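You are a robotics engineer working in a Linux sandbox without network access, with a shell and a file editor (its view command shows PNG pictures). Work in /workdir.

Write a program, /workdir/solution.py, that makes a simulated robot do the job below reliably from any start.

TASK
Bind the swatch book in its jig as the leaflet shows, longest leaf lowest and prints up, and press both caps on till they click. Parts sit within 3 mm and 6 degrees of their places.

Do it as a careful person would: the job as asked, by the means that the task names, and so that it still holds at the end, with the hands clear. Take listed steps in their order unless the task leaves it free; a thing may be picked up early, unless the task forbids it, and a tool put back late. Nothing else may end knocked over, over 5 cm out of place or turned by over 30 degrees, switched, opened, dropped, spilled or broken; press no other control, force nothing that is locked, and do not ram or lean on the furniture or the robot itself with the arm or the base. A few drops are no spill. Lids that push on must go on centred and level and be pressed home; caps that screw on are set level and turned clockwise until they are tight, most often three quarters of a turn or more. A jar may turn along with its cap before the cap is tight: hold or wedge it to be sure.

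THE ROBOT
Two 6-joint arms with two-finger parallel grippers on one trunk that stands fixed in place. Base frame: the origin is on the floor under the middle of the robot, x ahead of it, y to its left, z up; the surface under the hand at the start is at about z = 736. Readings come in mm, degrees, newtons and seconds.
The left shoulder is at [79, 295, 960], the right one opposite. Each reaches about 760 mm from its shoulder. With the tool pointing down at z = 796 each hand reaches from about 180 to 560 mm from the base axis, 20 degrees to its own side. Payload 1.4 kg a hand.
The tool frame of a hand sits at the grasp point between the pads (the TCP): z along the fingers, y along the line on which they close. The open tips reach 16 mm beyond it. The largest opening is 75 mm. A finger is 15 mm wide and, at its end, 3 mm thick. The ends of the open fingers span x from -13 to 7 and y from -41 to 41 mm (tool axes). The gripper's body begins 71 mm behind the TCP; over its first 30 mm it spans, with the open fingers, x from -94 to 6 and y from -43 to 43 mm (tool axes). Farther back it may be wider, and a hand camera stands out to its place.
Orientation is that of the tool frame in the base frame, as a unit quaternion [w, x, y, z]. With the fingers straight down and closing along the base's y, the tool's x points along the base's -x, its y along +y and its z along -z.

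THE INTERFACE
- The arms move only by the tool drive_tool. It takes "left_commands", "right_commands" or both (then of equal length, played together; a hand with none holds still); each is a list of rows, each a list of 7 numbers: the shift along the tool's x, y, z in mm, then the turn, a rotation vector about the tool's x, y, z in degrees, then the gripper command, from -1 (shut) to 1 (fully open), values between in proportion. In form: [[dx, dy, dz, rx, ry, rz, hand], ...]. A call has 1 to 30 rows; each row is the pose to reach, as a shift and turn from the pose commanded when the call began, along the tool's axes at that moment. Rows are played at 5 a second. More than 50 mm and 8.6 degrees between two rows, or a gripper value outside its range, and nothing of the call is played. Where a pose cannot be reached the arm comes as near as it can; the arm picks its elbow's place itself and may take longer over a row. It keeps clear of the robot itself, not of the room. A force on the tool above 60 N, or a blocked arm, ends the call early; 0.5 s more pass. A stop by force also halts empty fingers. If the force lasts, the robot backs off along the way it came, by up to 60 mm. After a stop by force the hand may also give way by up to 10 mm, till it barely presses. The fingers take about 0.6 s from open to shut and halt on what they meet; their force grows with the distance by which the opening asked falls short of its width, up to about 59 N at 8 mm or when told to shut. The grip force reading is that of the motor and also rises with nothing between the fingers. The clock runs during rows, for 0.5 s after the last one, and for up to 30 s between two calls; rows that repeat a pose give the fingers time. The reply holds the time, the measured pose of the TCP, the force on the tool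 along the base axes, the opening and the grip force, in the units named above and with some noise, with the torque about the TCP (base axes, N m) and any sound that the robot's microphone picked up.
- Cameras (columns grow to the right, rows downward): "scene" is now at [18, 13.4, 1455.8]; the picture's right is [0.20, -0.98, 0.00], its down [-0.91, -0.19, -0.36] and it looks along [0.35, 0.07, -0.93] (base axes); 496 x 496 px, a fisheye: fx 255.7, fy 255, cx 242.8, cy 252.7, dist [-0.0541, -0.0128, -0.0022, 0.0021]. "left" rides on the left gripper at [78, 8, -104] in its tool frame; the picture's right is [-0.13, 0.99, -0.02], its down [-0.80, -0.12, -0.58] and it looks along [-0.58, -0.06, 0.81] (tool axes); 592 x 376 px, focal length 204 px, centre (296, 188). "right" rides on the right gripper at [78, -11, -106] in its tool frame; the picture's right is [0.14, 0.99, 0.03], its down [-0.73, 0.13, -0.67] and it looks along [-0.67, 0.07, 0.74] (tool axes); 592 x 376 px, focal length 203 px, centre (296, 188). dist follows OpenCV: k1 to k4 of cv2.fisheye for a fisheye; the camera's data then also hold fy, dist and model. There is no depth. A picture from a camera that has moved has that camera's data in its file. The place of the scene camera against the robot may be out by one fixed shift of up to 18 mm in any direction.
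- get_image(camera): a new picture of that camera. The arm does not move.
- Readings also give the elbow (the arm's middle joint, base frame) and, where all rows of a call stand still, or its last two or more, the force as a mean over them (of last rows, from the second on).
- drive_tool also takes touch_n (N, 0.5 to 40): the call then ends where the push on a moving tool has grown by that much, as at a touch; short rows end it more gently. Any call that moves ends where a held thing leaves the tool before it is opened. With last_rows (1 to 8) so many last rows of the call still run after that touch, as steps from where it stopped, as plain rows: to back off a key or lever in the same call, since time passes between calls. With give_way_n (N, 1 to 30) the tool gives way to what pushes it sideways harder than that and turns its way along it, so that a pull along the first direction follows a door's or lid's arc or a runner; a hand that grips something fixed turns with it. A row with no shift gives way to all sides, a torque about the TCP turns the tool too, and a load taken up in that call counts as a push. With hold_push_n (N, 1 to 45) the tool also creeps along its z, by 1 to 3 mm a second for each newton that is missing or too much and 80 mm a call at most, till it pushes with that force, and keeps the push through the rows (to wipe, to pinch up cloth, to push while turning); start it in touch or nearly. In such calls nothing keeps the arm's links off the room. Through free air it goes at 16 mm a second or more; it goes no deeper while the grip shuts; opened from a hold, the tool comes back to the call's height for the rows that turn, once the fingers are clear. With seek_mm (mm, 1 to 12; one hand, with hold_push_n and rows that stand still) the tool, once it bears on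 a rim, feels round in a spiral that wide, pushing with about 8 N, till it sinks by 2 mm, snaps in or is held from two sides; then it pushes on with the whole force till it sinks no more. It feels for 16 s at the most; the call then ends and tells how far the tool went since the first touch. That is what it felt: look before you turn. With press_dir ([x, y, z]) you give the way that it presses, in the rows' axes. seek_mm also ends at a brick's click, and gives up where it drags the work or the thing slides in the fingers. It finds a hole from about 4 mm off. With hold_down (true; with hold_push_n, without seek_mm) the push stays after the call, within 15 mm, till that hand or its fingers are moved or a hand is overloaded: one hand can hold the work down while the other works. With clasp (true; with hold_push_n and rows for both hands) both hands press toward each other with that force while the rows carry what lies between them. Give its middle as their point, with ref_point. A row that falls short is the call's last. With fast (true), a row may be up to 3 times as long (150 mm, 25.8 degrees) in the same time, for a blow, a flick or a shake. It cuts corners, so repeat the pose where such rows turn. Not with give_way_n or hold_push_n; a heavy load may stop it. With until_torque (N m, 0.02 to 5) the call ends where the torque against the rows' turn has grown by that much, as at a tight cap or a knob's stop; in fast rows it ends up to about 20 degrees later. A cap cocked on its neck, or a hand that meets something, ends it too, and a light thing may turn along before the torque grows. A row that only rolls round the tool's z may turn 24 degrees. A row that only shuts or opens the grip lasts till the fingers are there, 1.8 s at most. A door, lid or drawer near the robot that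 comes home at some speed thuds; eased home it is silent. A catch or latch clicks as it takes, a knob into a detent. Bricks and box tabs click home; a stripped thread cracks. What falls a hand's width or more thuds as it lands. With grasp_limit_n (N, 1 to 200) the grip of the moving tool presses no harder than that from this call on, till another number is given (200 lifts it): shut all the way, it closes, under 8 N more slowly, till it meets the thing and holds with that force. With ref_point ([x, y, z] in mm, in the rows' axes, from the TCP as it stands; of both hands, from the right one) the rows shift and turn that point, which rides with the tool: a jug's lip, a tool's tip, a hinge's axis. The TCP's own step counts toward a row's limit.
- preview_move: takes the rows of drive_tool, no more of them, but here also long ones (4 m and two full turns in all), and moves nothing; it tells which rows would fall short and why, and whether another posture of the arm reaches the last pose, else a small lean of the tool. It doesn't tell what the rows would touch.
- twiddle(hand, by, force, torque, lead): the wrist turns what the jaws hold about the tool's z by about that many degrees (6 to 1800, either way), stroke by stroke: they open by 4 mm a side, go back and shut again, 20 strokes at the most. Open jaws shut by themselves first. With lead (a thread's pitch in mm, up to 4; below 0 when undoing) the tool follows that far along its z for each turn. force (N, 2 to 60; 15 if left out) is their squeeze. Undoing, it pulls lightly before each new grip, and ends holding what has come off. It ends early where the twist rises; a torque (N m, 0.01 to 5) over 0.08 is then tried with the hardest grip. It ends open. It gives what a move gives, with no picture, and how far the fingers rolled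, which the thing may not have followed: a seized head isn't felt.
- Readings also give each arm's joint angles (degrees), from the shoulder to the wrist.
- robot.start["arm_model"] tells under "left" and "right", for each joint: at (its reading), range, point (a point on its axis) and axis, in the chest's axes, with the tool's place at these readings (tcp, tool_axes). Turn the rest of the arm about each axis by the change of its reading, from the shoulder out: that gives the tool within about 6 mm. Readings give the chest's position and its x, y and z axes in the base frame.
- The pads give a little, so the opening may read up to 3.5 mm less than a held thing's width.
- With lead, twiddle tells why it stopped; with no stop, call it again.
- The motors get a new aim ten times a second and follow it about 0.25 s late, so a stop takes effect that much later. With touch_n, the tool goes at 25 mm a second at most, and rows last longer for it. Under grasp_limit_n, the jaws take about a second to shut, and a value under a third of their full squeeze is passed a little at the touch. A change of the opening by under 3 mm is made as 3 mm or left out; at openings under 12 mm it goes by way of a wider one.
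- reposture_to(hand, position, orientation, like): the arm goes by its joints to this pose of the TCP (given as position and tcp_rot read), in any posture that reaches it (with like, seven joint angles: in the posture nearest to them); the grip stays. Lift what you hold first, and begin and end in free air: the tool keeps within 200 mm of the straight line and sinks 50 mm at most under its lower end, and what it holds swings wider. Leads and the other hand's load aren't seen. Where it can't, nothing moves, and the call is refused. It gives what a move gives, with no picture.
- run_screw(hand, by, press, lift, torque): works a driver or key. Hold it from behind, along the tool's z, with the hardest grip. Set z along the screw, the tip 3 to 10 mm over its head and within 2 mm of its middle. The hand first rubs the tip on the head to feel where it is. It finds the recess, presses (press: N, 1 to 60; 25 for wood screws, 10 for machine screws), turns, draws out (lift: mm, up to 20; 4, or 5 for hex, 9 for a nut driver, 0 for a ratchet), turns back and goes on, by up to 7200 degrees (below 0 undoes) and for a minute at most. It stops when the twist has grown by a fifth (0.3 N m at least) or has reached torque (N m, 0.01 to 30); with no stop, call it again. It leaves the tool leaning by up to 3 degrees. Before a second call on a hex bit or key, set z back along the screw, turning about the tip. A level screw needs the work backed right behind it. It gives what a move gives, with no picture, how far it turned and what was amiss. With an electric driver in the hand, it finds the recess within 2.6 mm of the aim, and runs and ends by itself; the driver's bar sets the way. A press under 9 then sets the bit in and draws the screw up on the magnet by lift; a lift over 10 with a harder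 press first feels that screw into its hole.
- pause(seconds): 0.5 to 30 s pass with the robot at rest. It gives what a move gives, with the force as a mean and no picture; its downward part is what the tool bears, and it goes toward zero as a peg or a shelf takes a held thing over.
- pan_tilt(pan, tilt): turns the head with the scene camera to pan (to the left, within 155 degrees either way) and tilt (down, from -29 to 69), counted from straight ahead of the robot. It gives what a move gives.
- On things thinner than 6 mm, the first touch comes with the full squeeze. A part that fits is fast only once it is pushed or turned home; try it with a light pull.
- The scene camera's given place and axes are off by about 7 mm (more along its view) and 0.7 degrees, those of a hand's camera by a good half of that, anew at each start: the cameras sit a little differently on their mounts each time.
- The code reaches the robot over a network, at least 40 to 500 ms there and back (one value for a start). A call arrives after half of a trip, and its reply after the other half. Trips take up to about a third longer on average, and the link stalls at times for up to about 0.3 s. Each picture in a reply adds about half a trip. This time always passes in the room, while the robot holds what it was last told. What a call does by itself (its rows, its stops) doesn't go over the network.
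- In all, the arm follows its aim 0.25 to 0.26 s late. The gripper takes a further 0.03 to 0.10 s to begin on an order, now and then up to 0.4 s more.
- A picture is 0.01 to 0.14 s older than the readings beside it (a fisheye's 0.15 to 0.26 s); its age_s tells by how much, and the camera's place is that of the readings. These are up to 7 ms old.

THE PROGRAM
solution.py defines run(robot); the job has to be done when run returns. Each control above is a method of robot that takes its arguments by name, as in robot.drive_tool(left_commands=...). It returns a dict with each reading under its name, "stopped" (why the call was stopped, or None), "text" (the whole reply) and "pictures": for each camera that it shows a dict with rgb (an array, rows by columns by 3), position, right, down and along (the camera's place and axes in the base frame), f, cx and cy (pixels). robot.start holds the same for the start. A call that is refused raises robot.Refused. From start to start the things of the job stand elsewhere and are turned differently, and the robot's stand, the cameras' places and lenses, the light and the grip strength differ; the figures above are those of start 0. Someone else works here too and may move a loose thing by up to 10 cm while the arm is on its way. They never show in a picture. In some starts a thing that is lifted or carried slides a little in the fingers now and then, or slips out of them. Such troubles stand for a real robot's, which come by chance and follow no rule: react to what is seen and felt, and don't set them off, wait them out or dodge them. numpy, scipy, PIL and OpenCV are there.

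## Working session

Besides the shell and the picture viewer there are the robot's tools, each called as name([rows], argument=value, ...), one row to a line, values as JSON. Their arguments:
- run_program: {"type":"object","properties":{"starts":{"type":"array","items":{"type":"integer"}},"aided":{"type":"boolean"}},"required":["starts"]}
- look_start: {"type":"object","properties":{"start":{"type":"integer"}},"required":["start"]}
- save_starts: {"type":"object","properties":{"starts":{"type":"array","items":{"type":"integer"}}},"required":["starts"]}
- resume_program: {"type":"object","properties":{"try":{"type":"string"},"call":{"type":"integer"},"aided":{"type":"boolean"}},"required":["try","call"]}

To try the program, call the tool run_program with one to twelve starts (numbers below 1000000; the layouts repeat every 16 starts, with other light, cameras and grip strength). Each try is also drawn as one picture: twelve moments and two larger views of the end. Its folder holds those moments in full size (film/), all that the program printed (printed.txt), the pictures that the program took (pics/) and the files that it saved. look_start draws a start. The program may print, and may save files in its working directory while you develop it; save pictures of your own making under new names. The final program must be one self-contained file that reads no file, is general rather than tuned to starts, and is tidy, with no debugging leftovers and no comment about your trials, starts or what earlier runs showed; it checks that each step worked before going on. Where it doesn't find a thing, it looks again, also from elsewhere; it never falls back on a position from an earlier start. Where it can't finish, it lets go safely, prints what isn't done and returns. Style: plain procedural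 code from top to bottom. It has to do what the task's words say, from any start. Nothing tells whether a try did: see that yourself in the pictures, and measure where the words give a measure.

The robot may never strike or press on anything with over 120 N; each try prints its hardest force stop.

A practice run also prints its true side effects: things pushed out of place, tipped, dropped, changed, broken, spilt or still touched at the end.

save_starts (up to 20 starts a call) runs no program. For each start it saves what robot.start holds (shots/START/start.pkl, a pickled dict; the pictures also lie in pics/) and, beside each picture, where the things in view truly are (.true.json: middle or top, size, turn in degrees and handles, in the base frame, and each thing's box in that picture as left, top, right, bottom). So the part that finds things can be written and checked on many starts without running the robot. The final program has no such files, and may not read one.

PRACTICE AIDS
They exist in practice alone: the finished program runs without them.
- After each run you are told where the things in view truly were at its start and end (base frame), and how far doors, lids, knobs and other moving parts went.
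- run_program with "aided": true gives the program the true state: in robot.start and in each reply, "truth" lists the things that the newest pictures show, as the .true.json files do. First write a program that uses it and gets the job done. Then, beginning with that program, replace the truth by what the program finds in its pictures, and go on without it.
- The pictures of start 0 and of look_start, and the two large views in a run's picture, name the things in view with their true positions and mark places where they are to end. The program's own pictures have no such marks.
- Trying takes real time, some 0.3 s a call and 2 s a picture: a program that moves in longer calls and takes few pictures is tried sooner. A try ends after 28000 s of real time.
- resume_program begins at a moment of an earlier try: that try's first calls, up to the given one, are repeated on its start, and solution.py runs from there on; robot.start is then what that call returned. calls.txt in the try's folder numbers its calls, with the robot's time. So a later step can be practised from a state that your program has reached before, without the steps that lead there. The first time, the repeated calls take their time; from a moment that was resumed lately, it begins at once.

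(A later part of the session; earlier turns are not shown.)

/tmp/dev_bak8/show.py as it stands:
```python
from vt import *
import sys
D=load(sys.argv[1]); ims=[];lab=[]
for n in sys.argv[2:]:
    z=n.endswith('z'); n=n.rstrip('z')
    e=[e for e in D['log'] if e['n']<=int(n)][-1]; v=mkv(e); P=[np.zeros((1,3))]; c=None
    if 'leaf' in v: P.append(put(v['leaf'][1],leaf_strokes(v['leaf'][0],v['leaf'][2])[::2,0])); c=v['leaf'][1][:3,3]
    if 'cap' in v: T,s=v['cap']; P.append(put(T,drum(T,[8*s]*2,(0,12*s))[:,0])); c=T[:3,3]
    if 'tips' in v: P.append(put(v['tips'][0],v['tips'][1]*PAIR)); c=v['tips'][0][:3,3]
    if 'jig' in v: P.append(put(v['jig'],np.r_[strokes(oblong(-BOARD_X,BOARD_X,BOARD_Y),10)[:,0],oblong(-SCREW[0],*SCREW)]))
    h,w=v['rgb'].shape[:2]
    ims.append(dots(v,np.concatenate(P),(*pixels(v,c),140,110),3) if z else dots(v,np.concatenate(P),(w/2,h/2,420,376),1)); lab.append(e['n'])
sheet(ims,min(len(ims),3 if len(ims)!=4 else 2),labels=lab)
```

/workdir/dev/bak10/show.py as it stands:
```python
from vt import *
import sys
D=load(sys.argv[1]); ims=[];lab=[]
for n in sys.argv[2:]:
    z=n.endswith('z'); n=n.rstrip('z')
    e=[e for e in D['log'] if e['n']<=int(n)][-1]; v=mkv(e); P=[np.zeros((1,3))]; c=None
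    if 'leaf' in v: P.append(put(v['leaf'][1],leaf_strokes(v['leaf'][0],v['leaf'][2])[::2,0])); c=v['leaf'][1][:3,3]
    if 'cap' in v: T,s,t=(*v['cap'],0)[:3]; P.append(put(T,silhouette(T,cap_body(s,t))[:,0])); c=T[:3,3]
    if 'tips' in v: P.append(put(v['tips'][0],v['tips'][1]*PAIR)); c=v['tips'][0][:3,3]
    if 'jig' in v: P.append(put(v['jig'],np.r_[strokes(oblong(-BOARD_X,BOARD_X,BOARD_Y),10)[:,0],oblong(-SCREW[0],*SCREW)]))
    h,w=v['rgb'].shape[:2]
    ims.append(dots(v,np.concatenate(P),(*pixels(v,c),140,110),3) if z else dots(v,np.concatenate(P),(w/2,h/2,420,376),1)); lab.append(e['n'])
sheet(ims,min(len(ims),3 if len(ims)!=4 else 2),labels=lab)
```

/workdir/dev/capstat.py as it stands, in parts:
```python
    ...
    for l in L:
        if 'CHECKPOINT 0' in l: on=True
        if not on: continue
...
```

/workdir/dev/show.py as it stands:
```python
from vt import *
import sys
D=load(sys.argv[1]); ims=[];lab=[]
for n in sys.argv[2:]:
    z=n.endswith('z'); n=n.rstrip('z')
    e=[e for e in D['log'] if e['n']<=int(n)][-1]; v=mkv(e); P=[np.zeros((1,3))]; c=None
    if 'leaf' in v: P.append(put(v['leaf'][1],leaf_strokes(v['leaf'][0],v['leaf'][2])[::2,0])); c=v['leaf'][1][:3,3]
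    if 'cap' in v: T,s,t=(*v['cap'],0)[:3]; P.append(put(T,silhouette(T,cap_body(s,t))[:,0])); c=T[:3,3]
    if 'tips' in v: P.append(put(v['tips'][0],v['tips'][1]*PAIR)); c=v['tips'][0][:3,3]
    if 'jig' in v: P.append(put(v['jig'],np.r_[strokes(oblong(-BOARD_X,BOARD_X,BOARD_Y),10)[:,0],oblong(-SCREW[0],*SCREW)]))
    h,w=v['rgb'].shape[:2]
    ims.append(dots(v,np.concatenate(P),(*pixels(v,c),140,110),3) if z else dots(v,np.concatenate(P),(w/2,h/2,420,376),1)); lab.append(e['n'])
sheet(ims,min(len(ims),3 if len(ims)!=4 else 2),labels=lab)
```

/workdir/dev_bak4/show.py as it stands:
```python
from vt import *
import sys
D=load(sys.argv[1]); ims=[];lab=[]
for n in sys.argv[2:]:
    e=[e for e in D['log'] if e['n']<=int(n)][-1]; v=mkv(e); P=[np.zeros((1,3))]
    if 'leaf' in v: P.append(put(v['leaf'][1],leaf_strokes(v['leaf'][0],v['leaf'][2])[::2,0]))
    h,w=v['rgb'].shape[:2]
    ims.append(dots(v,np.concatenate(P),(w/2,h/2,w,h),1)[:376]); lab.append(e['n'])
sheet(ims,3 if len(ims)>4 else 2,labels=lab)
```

run_program(starts=[2024,2030,2031,2033,2034,2035,2036,2038,2039,2043], aided=true)

```text
start 2024: the program ran to its end; ended at 1614 s after 581 calls; force stops 1, the hardest at 60 N; side effects: none; picture: runs/054_start2024/film.png
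truly, at the start (base frame, mm): floral swatch leaf middle [493.0, 255.0, 761.0], turned -102.0 degrees; striped swatch leaf middle [477.0, -331.0, 760.0], turned 72.0 degrees; spotted swatch leaf middle [577.0, 237.0, 761.0], turned -102.0 degrees; zigzag swatch leaf middle [409.0, 274.0, 761.0], turned -102.0 degrees; title cover middle [556.0, -381.0, 760.0], turned -131.0 degrees; post cap middle [582.0, -497.0, 745.0], turned -155.0 degrees; post cap middle [548.0, -194.0, 745.0], turned -3.0 degrees; back cover middle [471.0, -61.0, 760.0], turned -88.0 degrees; long leaf rest middle [493.0, 255.0, 748.0], turned -102.0 degrees; short leaf rest middle [519.0, -355.0, 748.0], turned -126.0 degrees
truly, at the end (base frame, mm): floral swatch leaf middle [471.0, -58.0, 751.0], turned -88.0 degrees; striped swatch leaf middle [470.0, -42.0, 755.0], turned -88.0 degrees; spotted swatch leaf middle [469.0, -25.0, 758.0], turned -88.0 degrees; zigzag swatch leaf middle [469.0, -8.0, 762.0], turned -88.0 degrees; title cover middle [468.0, 9.0, 766.0], turned -88.0 degrees; post cap middle [481.0, 33.0, 776.0], turned -95.0 degrees; post cap middle [454.0, 32.0, 776.0], turned 18.0 degrees; short leaf rest middle [512.0, -354.0, 748.0], turned -127.0 degrees; long leaf rest middle [493.0, 255.0, 748.0], turned -103.0 degrees

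start 2030: the program ran to its end; ended at 1236 s after 645 calls; force stops 0; side effects: none; picture: runs/054_start2030/film.png
truly, at the start (base frame, mm): floral swatch leaf middle [455.0, 244.0, 760.0], turned -62.0 degrees; striped swatch leaf middle [386.0, -241.0, 760.0], turned 82.0 degrees; spotted swatch leaf middle [539.0, 289.0, 760.0], turned -62.0 degrees; zigzag swatch leaf middle [371.0, 199.0, 760.0], turned -62.0 degrees; title cover middle [471.0, -255.0, 760.0], turned -99.0 degrees; post cap middle [304.0, -202.0, 744.0], turned 29.0 degrees; post cap middle [412.0, 95.0, 744.0], turned -7.0 degrees; long leaf rest middle [455.0, 244.0, 748.0], turned -62.0 degrees; back cover middle [475.0, -11.0, 765.0], turned -93.0 degrees; short leaf rest middle [430.0, -247.0, 747.0], turned -98.0 degrees
truly, at the end (base frame, mm): floral swatch leaf middle [476.0, -9.0, 754.0], turned -92.0 degrees; striped swatch leaf middle [477.0, 10.0, 759.0], turned -92.0 degrees; spotted swatch leaf middle [477.0, 29.0, 763.0], turned -92.0 degrees; zigzag swatch leaf middle [478.0, 48.0, 767.0], turned -92.0 degrees; title cover middle [479.0, 66.0, 771.0], turned -92.0 degrees; post cap middle [465.0, 93.0, 782.0], turned 159.0 degrees; post cap middle [494.0, 91.0, 782.0], turned -141.0 degrees; long leaf rest middle [455.0, 245.0, 748.0], turned -62.0 degrees; short leaf rest middle [430.0, -247.0, 747.0], turned -98.0 degrees

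start 2031: the program ran to its end; ended at 2079 s after 1126 calls; force stops 0; side effects: book back was pushed out of place; picture: runs/054_start2031/film.png
truly, at the start (base frame, mm): floral swatch leaf middle [529.0, 156.0, 757.0], turned -70.0 degrees; striped swatch leaf middle [421.0, -378.0, 757.0], turned 73.0 degrees; spotted swatch leaf middle [613.0, 187.0, 757.0], turned -70.0 degrees; zigzag swatch leaf middle [444.0, 126.0, 757.0], turned -70.0 degrees; title cover middle [510.0, -408.0, 757.0], turned -108.0 degrees; post cap middle [598.0, -326.0, 741.0], turned -83.0 degrees; post cap middle [389.0, -105.0, 741.0], turned -170.0 degrees; short leaf rest middle [465.0, -391.0, 744.0], turned -107.0 degrees
truly, at the end (base frame, mm): floral swatch leaf middle [474.0, 42.0, 748.0], turned 135.0 degrees; striped swatch leaf middle [488.0, 31.0, 753.0], turned 133.0 degrees; spotted swatch leaf middle [501.0, 17.0, 759.0], turned 133.0 degrees; zigzag swatch leaf middle [514.0, 4.0, 764.0], turned 133.0 degrees; title cover middle [526.0, -10.0, 769.0], turned 133.0 degrees; short leaf rest middle [459.0, -426.0, 744.0], turned -88.0 degrees

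start 2033: the program ran to its end; ended at 1271 s after 577 calls; force stops 0; side effects: none; picture: runs/054_start2033/film.png
truly, at the start (base frame, mm): floral swatch leaf middle [445.0, 367.0, 772.0], turned -82.0 degrees; striped swatch leaf middle [531.0, -214.0, 771.0], turned 94.0 degrees; spotted swatch leaf middle [536.0, 379.0, 772.0], turned -82.0 degrees; zigzag swatch leaf middle [354.0, 354.0, 772.0], turned -82.0 degrees; title cover middle [616.0, -205.0, 771.0], turned 96.0 degrees; post cap middle [529.0, 51.0, 755.0], turned 79.0 degrees; post cap middle [348.0, -33.0, 755.0], turned -95.0 degrees; long leaf rest middle [445.0, 367.0, 759.0], turned -82.0 degrees; back cover middle [465.0, 84.0, 770.0], turned -85.0 degrees; short leaf rest middle [574.0, -211.0, 759.0], turned -86.0 degrees
truly, at the end (base frame, mm): floral swatch leaf middle [465.0, 88.0, 761.0], turned -85.0 degrees; striped swatch leaf middle [464.0, 105.0, 765.0], turned -85.0 degrees; spotted swatch leaf middle [462.0, 121.0, 769.0], turned -85.0 degrees; zigzag swatch leaf middle [460.0, 137.0, 772.0], turned -85.0 degrees; title cover middle [458.0, 155.0, 776.0], turned -85.0 degrees; post cap middle [470.0, 179.0, 785.0], turned 15.0 degrees; post cap middle [443.0, 176.0, 785.0], turned -44.0 degrees; long leaf rest middle [446.0, 367.0, 759.0], turned -82.0 degrees

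start 2034: the program ran to its end; ended at 1263 s after 906 calls; force stops 0; side effects: none; picture: runs/054_start2034/film.png
truly, at the start (base frame, mm): floral swatch leaf middle [289.0, 464.0, 757.0], turned -73.0 degrees; striped swatch leaf middle [372.0, -198.0, 759.0], turned 75.0 degrees; spotted swatch leaf middle [375.0, 490.0, 754.0], turned -72.0 degrees; zigzag swatch leaf middle [202.0, 438.0, 750.0], turned -75.0 degrees; title cover middle [465.0, -223.0, 759.0], turned 68.0 degrees; post cap middle [443.0, 72.0, 744.0], turned -15.0 degrees; post cap middle [281.0, 13.0, 744.0], turned 123.0 degrees; short leaf rest middle [417.0, -210.0, 747.0], turned -105.0 degrees; back cover middle [371.0, 123.0, 760.0], turned -83.0 degrees; long leaf rest middle [346.0, 455.0, 746.0], turned -108.0 degrees
truly, at the end (base frame, mm): floral swatch leaf middle [371.0, 126.0, 750.0], turned -83.0 degrees; striped swatch leaf middle [369.0, 143.0, 754.0], turned -83.0 degrees; spotted swatch leaf middle [367.0, 161.0, 758.0], turned -83.0 degrees; zigzag swatch leaf middle [364.0, 178.0, 762.0], turned -84.0 degrees; title cover middle [362.0, 196.0, 766.0], turned -84.0 degrees; post cap middle [374.0, 222.0, 776.0], turned -74.0 degrees; post cap middle [345.0, 219.0, 776.0], turned 153.0 degrees; long leaf rest middle [349.0, 455.0, 746.0], turned -109.0 degrees; short leaf rest middle [416.0, -210.0, 747.0], turned -105.0 degrees; back cover middle [371.0, 123.0, 760.0], turned -83.0 degrees

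start 2035: the program ran to its end; ended at 1934 s after 1294 calls; force stops 1, the hardest at 65 N; side effects: none; picture: runs/054_start2035/film.png
truly, at the start (base frame, mm): floral swatch leaf middle [348.0, 452.0, 769.0], turned -90.0 degrees; striped swatch leaf middle [431.0, -168.0, 766.0], turned 96.0 degrees; spotted swatch leaf middle [441.0, 451.0, 769.0], turned -90.0 degrees; zigzag swatch leaf middle [255.0, 456.0, 769.0], turned -112.0 degrees; title cover middle [507.0, -180.0, 766.0], turned 77.0 degrees; post cap middle [336.0, -68.0, 752.0], turned -131.0 degrees; post cap middle [501.0, -87.0, 752.0], turned 106.0 degrees; back cover middle [415.0, 135.0, 768.0], turned -83.0 degrees; long leaf rest middle [348.0, 452.0, 756.0], turned -90.0 degrees; short leaf rest middle [466.0, -172.0, 755.0], turned -103.0 degrees
truly, at the end (base frame, mm): floral swatch leaf middle [412.0, 142.0, 758.0], turned -84.0 degrees; striped swatch leaf middle [410.0, 159.0, 762.0], turned -84.0 degrees; spotted swatch leaf middle [408.0, 176.0, 766.0], turned -84.0 degrees; zigzag swatch leaf middle [406.0, 192.0, 770.0], turned -84.0 degrees; title cover middle [405.0, 208.0, 774.0], turned -84.0 degrees; post cap middle [389.0, 230.0, 783.0], turned -177.0 degrees; post cap middle [415.0, 233.0, 783.0], turned -35.0 degrees; long leaf rest middle [352.0, 454.0, 756.0], turned -89.0 degrees

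start 2036: the program ran to its end; ended at 2279 s after 1028 calls; force stops 0; side effects: none; picture: runs/054_start2036/film.png
truly, at the start (base frame, mm): floral swatch leaf middle [495.0, 236.0, 767.0], turned -95.0 degrees; striped swatch leaf middle [393.0, -297.0, 768.0], turned 93.0 degrees; spotted swatch leaf middle [590.0, 228.0, 767.0], turned -95.0 degrees; zigzag swatch leaf middle [394.0, 226.0, 767.0], turned -91.0 degrees; title cover middle [482.0, -295.0, 768.0], turned -87.0 degrees; post cap middle [417.0, -444.0, 752.0], turned 65.0 degrees; post cap middle [551.0, -132.0, 752.0], turned -157.0 degrees; short leaf rest middle [439.0, -295.0, 755.0], turned -87.0 degrees; long leaf rest middle [495.0, 236.0, 755.0], turned -95.0 degrees
truly, at the end (base frame, mm): floral swatch leaf middle [488.0, -5.0, 762.0], turned -90.0 degrees; striped swatch leaf middle [489.0, 13.0, 766.0], turned -90.0 degrees; spotted swatch leaf middle [489.0, 30.0, 770.0], turned -90.0 degrees; zigzag swatch leaf middle [489.0, 48.0, 774.0], turned -90.0 degrees; title cover middle [489.0, 66.0, 778.0], turned -89.0 degrees; post cap middle [467.0, 71.0, 787.0], turned 65.0 degrees; post cap middle [474.0, 91.0, 788.0], turned -113.0 degrees; short leaf rest middle [438.0, -295.0, 755.0], turned -87.0 degrees; long leaf rest middle [495.0, 236.0, 755.0], turned -95.0 degrees

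start 2038: the program ran to its end; ended at 1153 s after 611 calls; force stops 0; side effects: none; picture: runs/054_start2038/film.png
truly, at the start (base frame, mm): floral swatch leaf middle [433.0, 346.0, 755.0], turned -106.0 degrees; striped swatch leaf middle [360.0, -192.0, 755.0], turned 97.0 degrees; spotted swatch leaf middle [519.0, 321.0, 755.0], turned -106.0 degrees; zigzag swatch leaf middle [337.0, 391.0, 755.0], turned -121.0 degrees; title cover middle [470.0, -172.0, 755.0], turned -88.0 degrees; post cap middle [398.0, -63.0, 741.0], turned -162.0 degrees; post cap middle [493.0, -291.0, 741.0], turned -6.0 degrees; short leaf rest middle [423.0, -173.0, 743.0], turned -85.0 degrees; back cover middle [452.0, 66.0, 757.0], turned -85.0 degrees; long leaf rest middle [433.0, 346.0, 743.0], turned -106.0 degrees; leaflet middle [661.0, 12.0, 863.0], turned -74.0 degrees
truly, at the end (base frame, mm): floral swatch leaf middle [450.0, 69.0, 747.0], turned -85.0 degrees; striped swatch leaf middle [450.0, 87.0, 751.0], turned -84.0 degrees; spotted swatch leaf middle [449.0, 104.0, 755.0], turned -84.0 degrees; zigzag swatch leaf middle [446.0, 121.0, 759.0], turned -84.0 degrees; title cover middle [445.0, 138.0, 763.0], turned -84.0 degrees; post cap middle [429.0, 161.0, 772.0], turned -72.0 degrees; post cap middle [456.0, 164.0, 772.0], turned -33.0 degrees; long leaf rest middle [437.0, 346.0, 743.0], turned -105.0 degrees; short leaf rest middle [423.0, -173.0, 743.0], turned -85.0 degrees

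start 2039: the program ran to its end; ended at 867 s after 402 calls; force stops 0; side effects: none; picture: runs/054_start2039/film.png
truly, at the start (base frame, mm): floral swatch leaf middle [390.0, 205.0, 753.0], turned -84.0 degrees; striped swatch leaf middle [365.0, -394.0, 754.0], turned 124.0 degrees; spotted swatch leaf middle [476.0, 214.0, 753.0], turned -84.0 degrees; zigzag swatch leaf middle [327.0, 161.0, 753.0], turned -75.0 degrees; title cover middle [451.0, -346.0, 754.0], turned 125.0 degrees; post cap middle [361.0, -201.0, 739.0], turned -78.0 degrees; post cap middle [610.0, -286.0, 739.0], turned 99.0 degrees; short leaf rest middle [414.0, -375.0, 742.0], turned -54.0 degrees; long leaf rest middle [408.0, 185.0, 741.0], turned -74.0 degrees
truly, at the end (base frame, mm): floral swatch leaf middle [434.0, -63.0, 745.0], turned -87.0 degrees; striped swatch leaf middle [433.0, -46.0, 748.0], turned -87.0 degrees; spotted swatch leaf middle [432.0, -30.0, 752.0], turned -86.0 degrees; zigzag swatch leaf middle [383.0, -16.0, 745.0], turned -86.0 degrees; title cover middle [453.0, -344.0, 754.0], turned 125.0 degrees; post cap middle [361.0, -201.0, 739.0], turned -78.0 degrees; post cap middle [610.0, -286.0, 739.0], turned 99.0 degrees; short leaf rest middle [417.0, -371.0, 742.0], turned -54.0 degrees; long leaf rest middle [412.0, 187.0, 741.0], turned -74.0 degrees

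start 2043: the program ran to its end; ended at 1715 s after 680 calls; force stops 0; side effects: none; picture: runs/054_start2043/film.png
truly, at the start (base frame, mm): floral swatch leaf middle [490.0, 263.0, 771.0], turned -67.0 degrees; striped swatch leaf middle [450.0, -300.0, 771.0], turned 111.0 degrees; spotted swatch leaf middle [572.0, 298.0, 771.0], turned -67.0 degrees; zigzag swatch leaf middle [394.0, 239.0, 771.0], turned -80.0 degrees; title cover middle [539.0, -267.0, 771.0], turned -56.0 degrees; post cap middle [351.0, 10.0, 756.0], turned -2.0 degrees; back cover middle [484.0, 0.0, 776.0], turned -98.0 degrees; long leaf rest middle [490.0, 263.0, 759.0], turned -67.0 degrees; short leaf rest middle [494.0, -284.0, 759.0], turned -69.0 degrees
truly, at the end (base frame, mm): floral swatch leaf middle [484.0, 3.0, 766.0], turned -98.0 degrees; striped swatch leaf middle [487.0, 21.0, 770.0], turned -98.0 degrees; spotted swatch leaf middle [490.0, 40.0, 774.0], turned -98.0 degrees; zigzag swatch leaf middle [492.0, 58.0, 779.0], turned -97.0 degrees; title cover middle [495.0, 76.0, 783.0], turned -97.0 degrees; post cap middle [483.0, 104.0, 793.0], turned -24.0 degrees; post cap middle [512.0, 100.0, 793.0], turned 122.0 degrees; short leaf rest middle [495.0, -283.0, 759.0], turned -69.0 degrees; long leaf rest middle [491.0, 264.0, 759.0], turned -67.0 degrees
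```

```bash
cd /workdir; cat p.sh; for s in 2024 2030 2031 2033 2034 2035 2036 2038 2039 2043; do echo "== $s"; ./p.sh "054_start$s" 'SETBACK|CHECKPOINT|Stopped|Not done|bound, and|Trace' 110 | grep -v '^==' | tr '\n' ';' | sed 's/CHECKPOINT/CP/g; s/SETBACK/SB/g' | cut -c1-1500; echo; done
```

```text
#!/bin/bash
# p.sh run [grep pattern]
for d in runs/$1; do echo "== $d"; grep -E "${2:-.}" $d/printed.txt | sed -E 's/ +/ /g; s/\[ /[/g; s/\. / /g; s/\.\]/]/g; s/ \]/]/g' | grep -v '^ $' | cut -c1-${3:-170}; done
== 2024
#35 CP floral leaf;#90 CP striped leaf;#166 CP spotted leaf;#282 CP zigzag leaf;#316 CP title cover;#389 CP square;#396 CP 0;#476 CP 1;#556 SB stopped in row 4 (left hand): the force on the tool passed its limit at 60 N (the readings are fr;The book is bound, and both caps have clicked.;

== 2030
#37 CP floral leaf;#97 CP striped leaf;#187 CP spotted leaf;#241 CP zigzag leaf;#284 CP title cover;#356 CP square;#363 CP 0;#543 CP 1;The book is bound, and both caps have clicked.;

== 2031
#126 CP floral leaf;#178 SB not where it was expected;#221 CP striped leaf;#278 CP spotted leaf;#366 CP zigzag leaf;#443 CP title cover;#514 CP square;#517 CP 0;#595 CP 1;#676 SB stopped in row 5 (right hand): the arm was blocked (hand on something outside); the commanded pos;#677 SB the arm fell short;#976 SB stopped in row 6 (right hand): the held thing left the tool; the commanded pose is now the measur;The book is bound, and both caps have clicked.;Not done: the leaves do not lie square.;

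== 2033
#33 CP floral leaf;#98 CP striped leaf;#189 CP spotted leaf;#230 CP zigzag leaf;#276 CP title cover;#375 CP square;#379 CP 0;#472 CP 1;The book is bound, and both caps have clicked.;

== 2034
#33 CP floral leaf;#186 CP striped leaf;#279 CP spotted leaf;#289 SB not where it was expected;#326 CP zigzag leaf;#390 SB the arm fell short;#547 CP title cover;#634 CP square;#636 CP 0;#823 CP 1;The book is bound, and both caps have clicked.;

== 2035
#36 CP floral leaf;#84 CP striped leaf;#158 SB stopped in row 4 (left hand): the held thing left the tool; the commanded pose is now the measure;#206 CP spotted leaf;#260 CP zigzag leaf;#438 SB stopped in row 7 (left hand): the held thing left the tool; the commanded pose is now the measure;#482 CP title cover;#565 CP square;#567 CP 0;#760 CP 1;#1281 SB stopped in row 5 (left hand): the force on the tool passed its limit at 65 N (the readings are f;The book is bound, and both caps have clicked.;

== 2036
#35 CP floral leaf;#92 CP striped leaf;#165 CP spotted leaf;#261 CP zigzag leaf;#308 CP title cover;#385 CP square;#392 CP 0;#637 SB the grip missed;#820 CP 1;#833 SB not found;#844 SB not found;#855 SB not found;#867 SB not found;#878 SB not found;#889 SB not found;#901 SB not found;#912 SB not found;#924 SB not found;#935 SB not found;#946 SB not found;#957 SB not found;#968 SB not found;#979 SB not found;#990 SB not found;#1001 SB not found;#1012 SB not found;#1024 SB not found;Stopped: a cap could not be pressed on Not in place: a cap.;

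== 2038
#37 CP floral leaf;#94 CP striped leaf;#179 CP spotted leaf;#218 CP zigzag leaf;#362 CP title cover;#432 CP square;#436 CP 0;#509 CP 1;The book is bound, and both caps have clicked.;

== 2039
#32 CP floral leaf;#98 CP striped leaf;#179 CP spotted leaf;#211 SB stopped in row 17 (left hand): the held thing left the tool; the commanded pose is now the measur;#236 SB stopped in row 8 (left hand): the held thing left the tool; the commanded pose is now the measure;#297 CP zigzag leaf;#324 SB stopped in row 25 (left hand): the held thing left the tool; the commanded pose is now the measur;#364 SB out of reach;#366 SB out of reach;#368 SB out of reach;#370 SB out of reach;#372 SB out of reach;#374 SB out of reach;#376 SB out of reach;#378 SB out of reach;#380 SB out of reach;#382 SB out of reach;#384 SB out of reach;#386 SB out of reach;#388 SB out of reach;#390 SB out of reach;#392 SB out of reach;#394 SB out of reach;#396 SB out of reach;#398 SB out of reach;Stopped: the zigzag leaf could not be bound Not in place: zigzag leaf, title cover, a cap, a cap.;

== 2043
#37 CP floral leaf;#105 CP striped leaf;#183 CP spotted leaf;#226 CP zigzag leaf;#303 CP title cover;#373 CP square;#380 CP 0;#464 CP 1;The book is bound, and both caps have clicked.;
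```

```bash
cd /workdir; ./p.sh '054_start2039' '.' 150 | awk '/^#297/,/^#368/' | grep -v hover; cd dev;  python3 -W ignore show.py 054_start2039 330 364
```

```text
#297 bound spotted leaf 0.917 [0.7 0.4 0.2 -0 1.1 0.4] 0.94
#297 tips [89.66 -0.78] 0.612 True
#297 CHECKPOINT zigzag leaf
#302 scene zigzag leaf [(1.53, array([322., 200])), (1.02, array([345., 89])), (0.89, array([382., 113])), (0.8, array([328., 226])), (0.74, array([30
#308 found zigzag leaf 0.983 [319.9 201.9 753.8 0.7 -0.4 104.7]
#314 take left [-38.1 0 11.3 179.8 -0 -7.9] 0.935 [321.1 200.6 753.4 0.9 -0.3 105.3]
#320 high -0.963 [0.7 -0.9 0.9 0.6 0 -0.1] 1.31 0.5
#321 width 49.7 50.8
#323 held [-1 0.3 1.6 -0.2 0 0.2]
#324 REPLY ['stopped in row 25 (left hand): the held thing left the tool; the commanded pose is now the measured one']
#324 SETBACK stopped in row 25 (left hand): the held thing left the tool; the commanded pose is now the measured one
zigzag leaf: stopped in row 25 (left hand): the held thing left the tool; the commanded pose is now the measured one
#329 REGAIN left True [0.43 -1.14 0.62 -0.54 -0.02 0.77]
#334 found zigzag leaf 0.886 [378.1 26.3 742.1 -21.4 -19.6 93.1]
#337 pushes 90 25 30 0.613
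#349 shove [-2.6 2.7 -13.8 -0.7 -1.9 0.5] [-6.1, 4.3, 8.4] [-49.78 -4.67 0]
#351 shoved 351 [8.0, -8.5, -2.1] [-1 7.6 -2.4 -1.4 -0.3 -0.2]
#364 found zigzag leaf 0.938 [379.1 27.3 743.5 -20 -20.1 92.4]
#364 SETBACK out of reach
zigzag leaf: out of reach
#366 found zigzag leaf 0.93 [381.1 23.7 736.6 -16.3 -14 92.9]
#366 SETBACK out of reach
zigzag leaf: out of reach
#368 found zigzag leaf 0.935 [380.1 24.8 741.1 -20.9 -18.4 92.6]
```

```bash
cd /workdir; ./p.sh '054_start2036' '.' 190 | awk '/^#392/,/^#845/' | grep -v -E 'hover|press '
```

```text
#392 askew [0.17 0.55 0.21] 0.00215
#392 CHECKPOINT 0
#396 scene caps [(0.93, array([562., -128])), (0.9, array([422., -450])), (0.43, array([522., -86])), (0.37, array([478., -82])), (0.35, array([478., -108]))]
#399 found cap 1 [561.1 -129.2 743.4 0 0 0.1] 0 -5.39
#403 spots 39
#403 plan right [557.3 -130.5 764.6 -28.7 162.7 3.8] [394.8 -4.2 770 -28.7 162.7 3.8] False
#412 high 1.85 [-1 -0 -1.6 0.2 -0.2 0.1] 0 0.5
#413 width 15.4 16.3
#415 held cap [2 -0.1 21.7 178.1 -0 -23.5]
#422 found cap 1 [391.9 -4.4 746.4 0 0 -6] 0 -2.38
#422 plan left [395.4 -2.4 767.6 42.8 -159.8 5.6] [478.3 88.9 814.7 -148.4 -85.7 -19.5] True
#440 high -3.95 [-0.6 0.7 3.8 -0.6 -1.1 0.2] 0 0.5
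#446 high -0.174 [-0.1 0.2 0.1 -0.1 -0.6 0.1] 0 -1
#447 width 15.4 16.3
#449 held cap [-1.4 -0 20.1 -178.1 0 -23.7]
#455 gauge [0.7 1.4 0.3 0.2 -1.5 -0.3] [2.1, -2.2, 6.0]
#458 tips [96.38 0.18] 0.711 True
#467 entered [-0.1 -0.2 -5.5 0.3 -0.8 -0.1]
#469 entered [-0.1 -0 -7.3 0.3 -0.6 -0.1] again
#473 on post 0.5 [1.2 3.8 -0.8 -0 0.4 -0]
#475 on post 0.5 [1.1 2.8 2.6 -0.1 0.3 0]
#477 on post 0.546 [1.5 3.5 0.5 -0.1 0.1 -0]
#479 REGAIN left False [0.39 1.97 -2.08 1.21 -0.71 -0.8]
#481 found cap 0.773 [492.9 91.7 753.6 -0 -0.1 14.8] 0 4.74
#485 spots 39
#485 plan left [495.6 99.1 773.2 88.2 -125.9 23.6] [476.4 86.6 813.1 -139.3 -80.4 -37.3] True
#535 high 1.14 [-0.3 -2.2 -1.5 0.8 -0.3 0.5] 0 0.5
#536 width 18.4 16.3
#538 held cap [-3.1 -1 21.6 172.9 0.1 49.1]
#544 gauge [2.5 2.7 -3.3 0.7 -1 -0.2] [8.6, -10.2, -1.0]
#547 tips [95.38 0.98] 0.833 True
#563 entered [0.8 0.8 -3.1 -0.6 -1.7 -0.1]
#565 entered [1.4 -0.6 -3.8 -1.1 -1.8 -0.1] again
#568 tips [95.38 0.98] 0.869 True
#579 entered [1.1 1 -3 -1.1 -0.7 0]
#581 entered [2.4 -0.7 -3.8 -1.9 -1.2 -0.1] again
#584 tips [95.38 0.98] 0.82 True
#599 entered [-1.1 0.2 -3.5 -1.4 -0.8 0.1]
#601 entered [0.1 -1.2 -4.4 -2 -1.6 -0] again
#605 on post 0.545 [-3 -1.4 2.7 0 -0.4 -0]
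#607 on post 0.545 [-3.3 -0.9 0.8 0.1 -0.3 0]
#609 on post 0.5 [-2.4 -1.5 3.7 -0.1 -0.2 0]
#612 found cap 0.787 [482.1 95.2 783.4 0.2 0.1 31.2] 90 34.6
#616 spots 39
#616 righting left 90 [-9 0 18.9 171.7 0 54.1] 35 [391.7 -8.6 767.7 -151.5 -55.2 -47.8]
#636 high -0.149 [0 -0.2 0.3 0.1 0.6 -0.1] 0 0.5
#637 width 0 16.3
#637 SETBACK the grip missed
cap: the grip missed
#641 on post 0.5 [-3.1 -1.2 2.4 0 -0.4 0]
#642 REGAIN left False [-0.37 2.04 -1.93 0.8 0.67 -0.92]
#644 on post 0.455 [-3.4 -0.8 0.8 0.1 -0.3 0]
#646 on post 0.545 [-2.5 -1.4 3.1 0.1 -0.3 0]
#649 found cap 0.687 [481.3 94 781.9 0.2 0.4 -142.1] 90 33.1
#653 scene caps [(0.9, array([422., -450])), (0.8, array([508., 104])), (0.4, array([522., -86])), (0.38, array([478., -82])), (0.34, array([480., -108]))]
#655 found cap 0.955 [423.8 -446.3 744.7 -0.4 -0 4.5] 0 -4.09
#659 spots 39
#659 plan right [425.1 -446.7 766.4 -30.4 -172.4 -1.3] [399.9 -3.3 770.5 -30.4 -172.4 -1.3] False
#667 high -3.38 [1.3 -0.2 3.5 0.3 0.6 0.1] 0 0.5
#679 high 1.45 [-0.2 -0.4 -1.5 0.4 -0.4 0.1] 0 -1
#680 width 15.4 16.3
#682 held cap [0 -0.1 22.9 179.4 -0.1 8.5]
#689 found cap 1 [398.3 -2.5 746.3 0 -0 -1] 0 -2.54
#689 plan left [396.3 -6 767.4 -148.4 -85.7 -19.5] [477.5 88.9 814.7 -148.4 -85.7 -19.5] True
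#703 high -1.99 [-0.6 -0 1.9 0.4 0 0.4] 0 0.5
#704 width 15.4 16.3
#706 held cap [-1.1 0.2 19.4 177.8 -0.1 25.8]
#711 gauge [0.3 -0.2 0.5 0.5 0.4 -0.1] [-5.4, 3.2, 4.6]
#714 tips [95.78 0.98] 0.39 True
#790 entered [-0.2 -0.2 -6.4 0.3 2.3 0.1]
#793 REGAIN left False [-0.46 2.2 -2.25 1.3 -1.08 -0.98]
#795 on post 0.909 [-0.3 -0 0.1 0 -0 0]
#810 touch [0.2 -0.3 -1 0.5 -0.5 0.2] [0.6, -0.2, 3.6] left [479.9 94.7 812.3 126.9 127.7 0]
#813 REPLY ['heard: snap']
#814 pressed [0.7 0.3 -1.2 0.4 -0.8 0.2]
#820 on post 0.955 [-0.2 0.1 -1.2 0 0.1 0]
#820 CHECKPOINT 1
#825 scene caps [(0.7, array([508., 108])), (0.7, array([498., 84])), (0.39, array([524., -86])), (0.35, array([478., -82])), (0.33, array([480., -108]))]
#827 REGAIN right False [0.01 1.96 -1.81 1.2 -0.13 0.34]
#829 found cap 0.431 [523.5 -79.9 738.8 -0.2 -0.1 1.4] 0 -10
#831 found cap 0.431 [460.8 -91.8 785.6 -0.1 -0 92.1] 90 36.7
#833 found cap 0.526 [520.3 -82.3 745.1 0.1 -0 100.1] 90 -3.68
#833 SETBACK not found
cap: not found
#837 scene caps [(0.71, array([508., 108])), (0.7, array([498., 84])), (0.24, array([522., -86])), (0.04, array([478., -82])), (0.03, array([480., -108]))]
#840 found cap 0.43 [522.1 -79.9 741.3 -0.1 -0.1 2.3] 0 -7.5
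#842 found cap 0.467 [478.2 -105.1 754.3 0.1 -0.1 1.1] 90 5.52
#844 found cap 0.505 [511.1 -88.3 758.5 -0.1 0.1 0.5] 90 9.65
#844 SETBACK not found
cap: not found
#848 scene caps [(0.7, array([508., 108])), (0.7, array([498., 84])), (0.09, array([522., -86])), (-0.22, array([478., -82])), (-0.26, array([480., -108]))]
#851 found cap 0.427 [523.9 -80.9 739.2 -0.2 -0.1 2.8] 0 -9.58
#853 found cap 0.365 [488.6 -105.1 732.5 0.2 -0.2 89.7] 90 -16.4
#855 found cap 0.423 [514.8 -86.8 751.2 -0.1 -0.1 -40.6] 90 2.41
#855 SETBACK not found
cap: not found
#859 scene caps [(0.7, array([508., 108])), (0.69, array([498., 84])), (-0.06, array([524., -86])), (-0.57, array([478., -82])), (-0.58, array([480., -108]))]
#861 REGAIN right False [0.04 2.03 -2.08 1.35 -0.14 0.15]
#863 found cap 0.408 [524.1 -80.6 737.1 -0 -0.1 -66.5] 90 -11.7
#865 found cap 0.51 [479.8 -104.9 750.5 -0 -0.1 1.1] 90 1.65
#867 found cap 0.562 [519.1 -82.4 745.9 -0 0 101.6] 90 -2.91
#867 SETBACK not found
cap: not found
#871 scene caps [(0.7, array([498., 84])), (0.7, array([508., 108])), (-0.21, array([522., -86])), (-0.84, array([480., -108])), (-0.85, array([478., -82]))]
#874 found cap 0.431 [522.7 -79.4 740.3 -0.1 -0.1 0.5] 0 -8.52
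#876 found cap 0.532 [520.1 -83.2 745 0.1 -0 99.1] 90 -3.84
#878 found cap 0.399 [483.4 -104.5 744.6 -0 0 88.7] 90 -4.24
#878 SETBACK not found
cap: not found
#882 scene caps [(0.7, array([508., 108])), (0.69, array([498., 84])), (-0.36, array([522., -86])), (-1.15, array([480., -108])), (-1.16, array([478., -82]))]
#885 found cap 0.428 [521.7 -79.9 741.5 -0.1 -0.1 4] 0 -7.28
#887 found cap 0.399 [464 -98.5 787.1 -0 -0.1 -0.5] 0 38.2
#889 found cap 0.548 [479.8 -104.2 751.7 0 -0.2 0.9] 90 2.89
#889 SETBACK not found
cap: not found
#893 scene caps [(0.7, array([508., 108])), (0.7, array([498., 84])), (-0.51, array([522., -86])), (-1.43, array([478., -82])), (-1.45, array([480., -108]))]
#895 REGAIN right False [0.11 1.99 -1.94 1.25 -0.03 0.3]
#897 found cap 0.443 [508.7 -86.6 763.1 0 0 -0.8] 90 14.3
#899 found cap 0.355 [459.4 -93.4 787.7 0 -0 -89.5] 90 38.8
#901 found cap 0.354 [463.5 -97.7 786.6 -0.1 -0 -0.4] 0 37.8
#901 SETBACK not found
cap: not found
#905 scene caps [(0.71, array([508., 108])), (0.7, array([498., 84])), (-0.66, array([522., -86])), (-1.76, array([480., -108])), (-1.78, array([478., -82]))]
#908 found cap 0.408 [521.2 -79.1 742.4 -0.1 -0.1 97.4] 90 -6.41
#910 found cap 0.47 [508.7 -89.9 763.1 0 -0 -0.7] 90 14.3
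#912 found cap 0.439 [476.6 -105.1 745.5 0.2 -0.2 89.8] 90 -3.34
#912 SETBACK not found
cap: not found
#916 scene caps [(0.7, array([498., 84])), (0.69, array([508., 108])), (-0.81, array([522., -86])), (-2.05, array([478., -82])), (-2.07, array([480., -108]))]
#919 found cap 0.391 [522.4 -80.6 741.1 -0.1 -0.1 2.5] 0 -7.73
#921 found cap 0.367 [483.7 -105.5 743.7 0.1 -0.1 90.1] 90 -5.11
#922 REGAIN right False [-0.39 2.09 -2.26 1.6 -0.83 -0.68]
#924 found cap 0.506 [511.7 -86.9 756.9 0 0.1 0] 90 8.03
#924 SETBACK not found
cap: not found
#928 scene caps [(0.71, array([508., 106])), (0.65, array([498., 82])), (-0.96, array([522., -86])), (-2.35, array([480., -108])), (-2.37, array([476., -78]))]
#931 found cap 0.508 [524.1 -79.8 738.7 -0.1 -0.1 4.3] 0 -10.1
#933 found cap 0.468 [511.1 -88.6 758.8 -0.1 0.1 0.5] 90 9.94
#935 found cap 0.508 [477.3 -104.2 755.9 -0 -0.1 1.2] 90 7.06
#935 SETBACK not found
cap: not found
#939 scene caps [(0.7, array([508., 108])), (0.69, array([498., 84])), (-1.11, array([522., -86])), (-2.65, array([478., -82])), (-2.68, array([480., -108]))]
#942 found cap 0.555 [524.7 -78.8 737.4 -0.1 -0.1 6.1] 90 -11.5
#944 found cap 0.461 [486.5 -105.2 731.2 0.1 -0.1 89] 90 -17.7
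#946 found cap 0.412 [509.9 -88 757.4 -0.2 -0.1 -179.2] 90 8.56
#946 SETBACK not found
cap: not found
#950 scene caps [(0.7, array([508., 108])), (0.69, array([498., 84])), (-1.26, array([522., -86])), (-2.96, array([480., -108])), (-2.99, array([478., -82]))]
#953 found cap 0.391 [523 -80.8 740.4 -0.2 -0.1 1.3] 0 -8.43
#955 found cap 0.367 [510.7 -88.7 759.2 -0 0 -0.2] 90 10.4
#957 found cap 0.46 [486.9 -104.5 731.9 0.5 -0.4 88.6] 90 -16.9
#957 SETBACK not found
cap: not found
#961 scene caps [(0.7, array([508., 108])), (0.69, array([498., 84])), (-1.41, array([522., -86])), (-3.24, array([478., -82])), (-3.27, array([480., -108]))]
#964 found cap 0.44 [526.1 -78.7 735.5 -0.1 -0.1 5.4] 90 -13.4
#966 found cap 0.48 [477.7 -105.1 751.3 0 0.2 -179.4] 90 2.51
#968 found cap 0.495 [521.4 -83.1 742.7 -0 0 -60.8] 90 -6.17
#968 SETBACK not found
cap: not found
#972 scene caps [(0.7, array([508., 108])), (0.7, array([498., 84])), (-1.57, array([522., -86])), (-3.56, array([480., -108])), (-3.58, array([478., -82]))]
#975 found cap 0.51 [523.2 -79.8 740.1 -0.1 -0.1 2.8] 0 -8.71
#977 found cap 0.47 [520.3 -83.1 744.2 0.1 -0 99.6] 90 -4.6
#979 found cap 0.467 [480.3 -103.5 749.5 0.1 -0.2 1.3] 90 0.718
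#979 SETBACK not found
cap: not found
#983 scene caps [(0.69, array([498., 84])), (0.69, array([508., 108])), (-1.71, array([522., -86])), (-3.85, array([480., -108])), (-3.86, array([478., -82]))]
#986 found cap 0.384 [518.3 -83.2 746.7 -0.1 -0 -61] 90 -2.14
#988 found cap 0.403 [516.6 -85.8 749.8 -0.2 -0 -2.7] 0 0.941
#990 found cap 0.435 [479.8 -103.9 752.6 -0 0.1 179.5] 90 3.82
#990 SETBACK not found
cap: not found
#994 scene caps [(0.72, array([508., 108])), (0.7, array([498., 84])), (-1.86, array([524., -86])), (-4.16, array([480., -108])), (-4.18, array([478., -82]))]
#997 found cap 0.472 [525.5 -78.2 735.9 -0.1 -0.1 7.7] 90 -13
#999 found cap 0.409 [513.1 -87.6 753 -0 0.1 128.1] 90 4.2
#1001 found cap 0.399 [482.4 -104.1 746.6 0.2 -0.2 89] 90 -2.24
#1001 SETBACK not found
cap: not found
#1005 scene caps [(0.7, array([508., 108])), (0.69, array([498., 84])), (-2.01, array([522., -86])), (-4.46, array([480., -108])), (-4.52, array([480., -82]))]
#1008 found cap 0.523 [523.6 -79.2 736.7 0.1 -0.2 -174.6] 90 -12.2
#1010 found cap 0.566 [520.5 -83.3 744.9 -0.1 0 103.4] 90 -3.88
#1012 found cap 0.509 [521 -79.6 745.8 0.1 -0.1 97.6] 90 -3.02
#1012 SETBACK not found
cap: not found
#1016 scene caps [(0.7, array([508., 108])), (0.69, array([498., 84])), (-2.17, array([522., -86])), (-4.75, array([480., -108])), (-4.79, array([476., -78]))]
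#1019 found cap 0.353 [523.1 -80.2 740.7 -0.2 -0.1 0.3] 0 -8.16
#1020 REGAIN right False [-0.43 2.03 -1.79 1.4 0.8 -0.85]
#1022 found cap 0.568 [521.4 -83 743.4 -0.1 0 101.7] 90 -5.38
#1024 found cap 0.445 [484.2 -104.1 742.9 0 -0.1 -7.4] 0 -5.97
#1024 SETBACK not found
cap: not found
Stopped: a cap could not be pressed on Not in place: a cap.
```

```bash
cd /workdir/dev;  python3 -W ignore show.py 054_start2036 469z 473z 477z 481z 538z 605z 612z 636z 649z 714z 795z 820z
```

```text
(no output)
```

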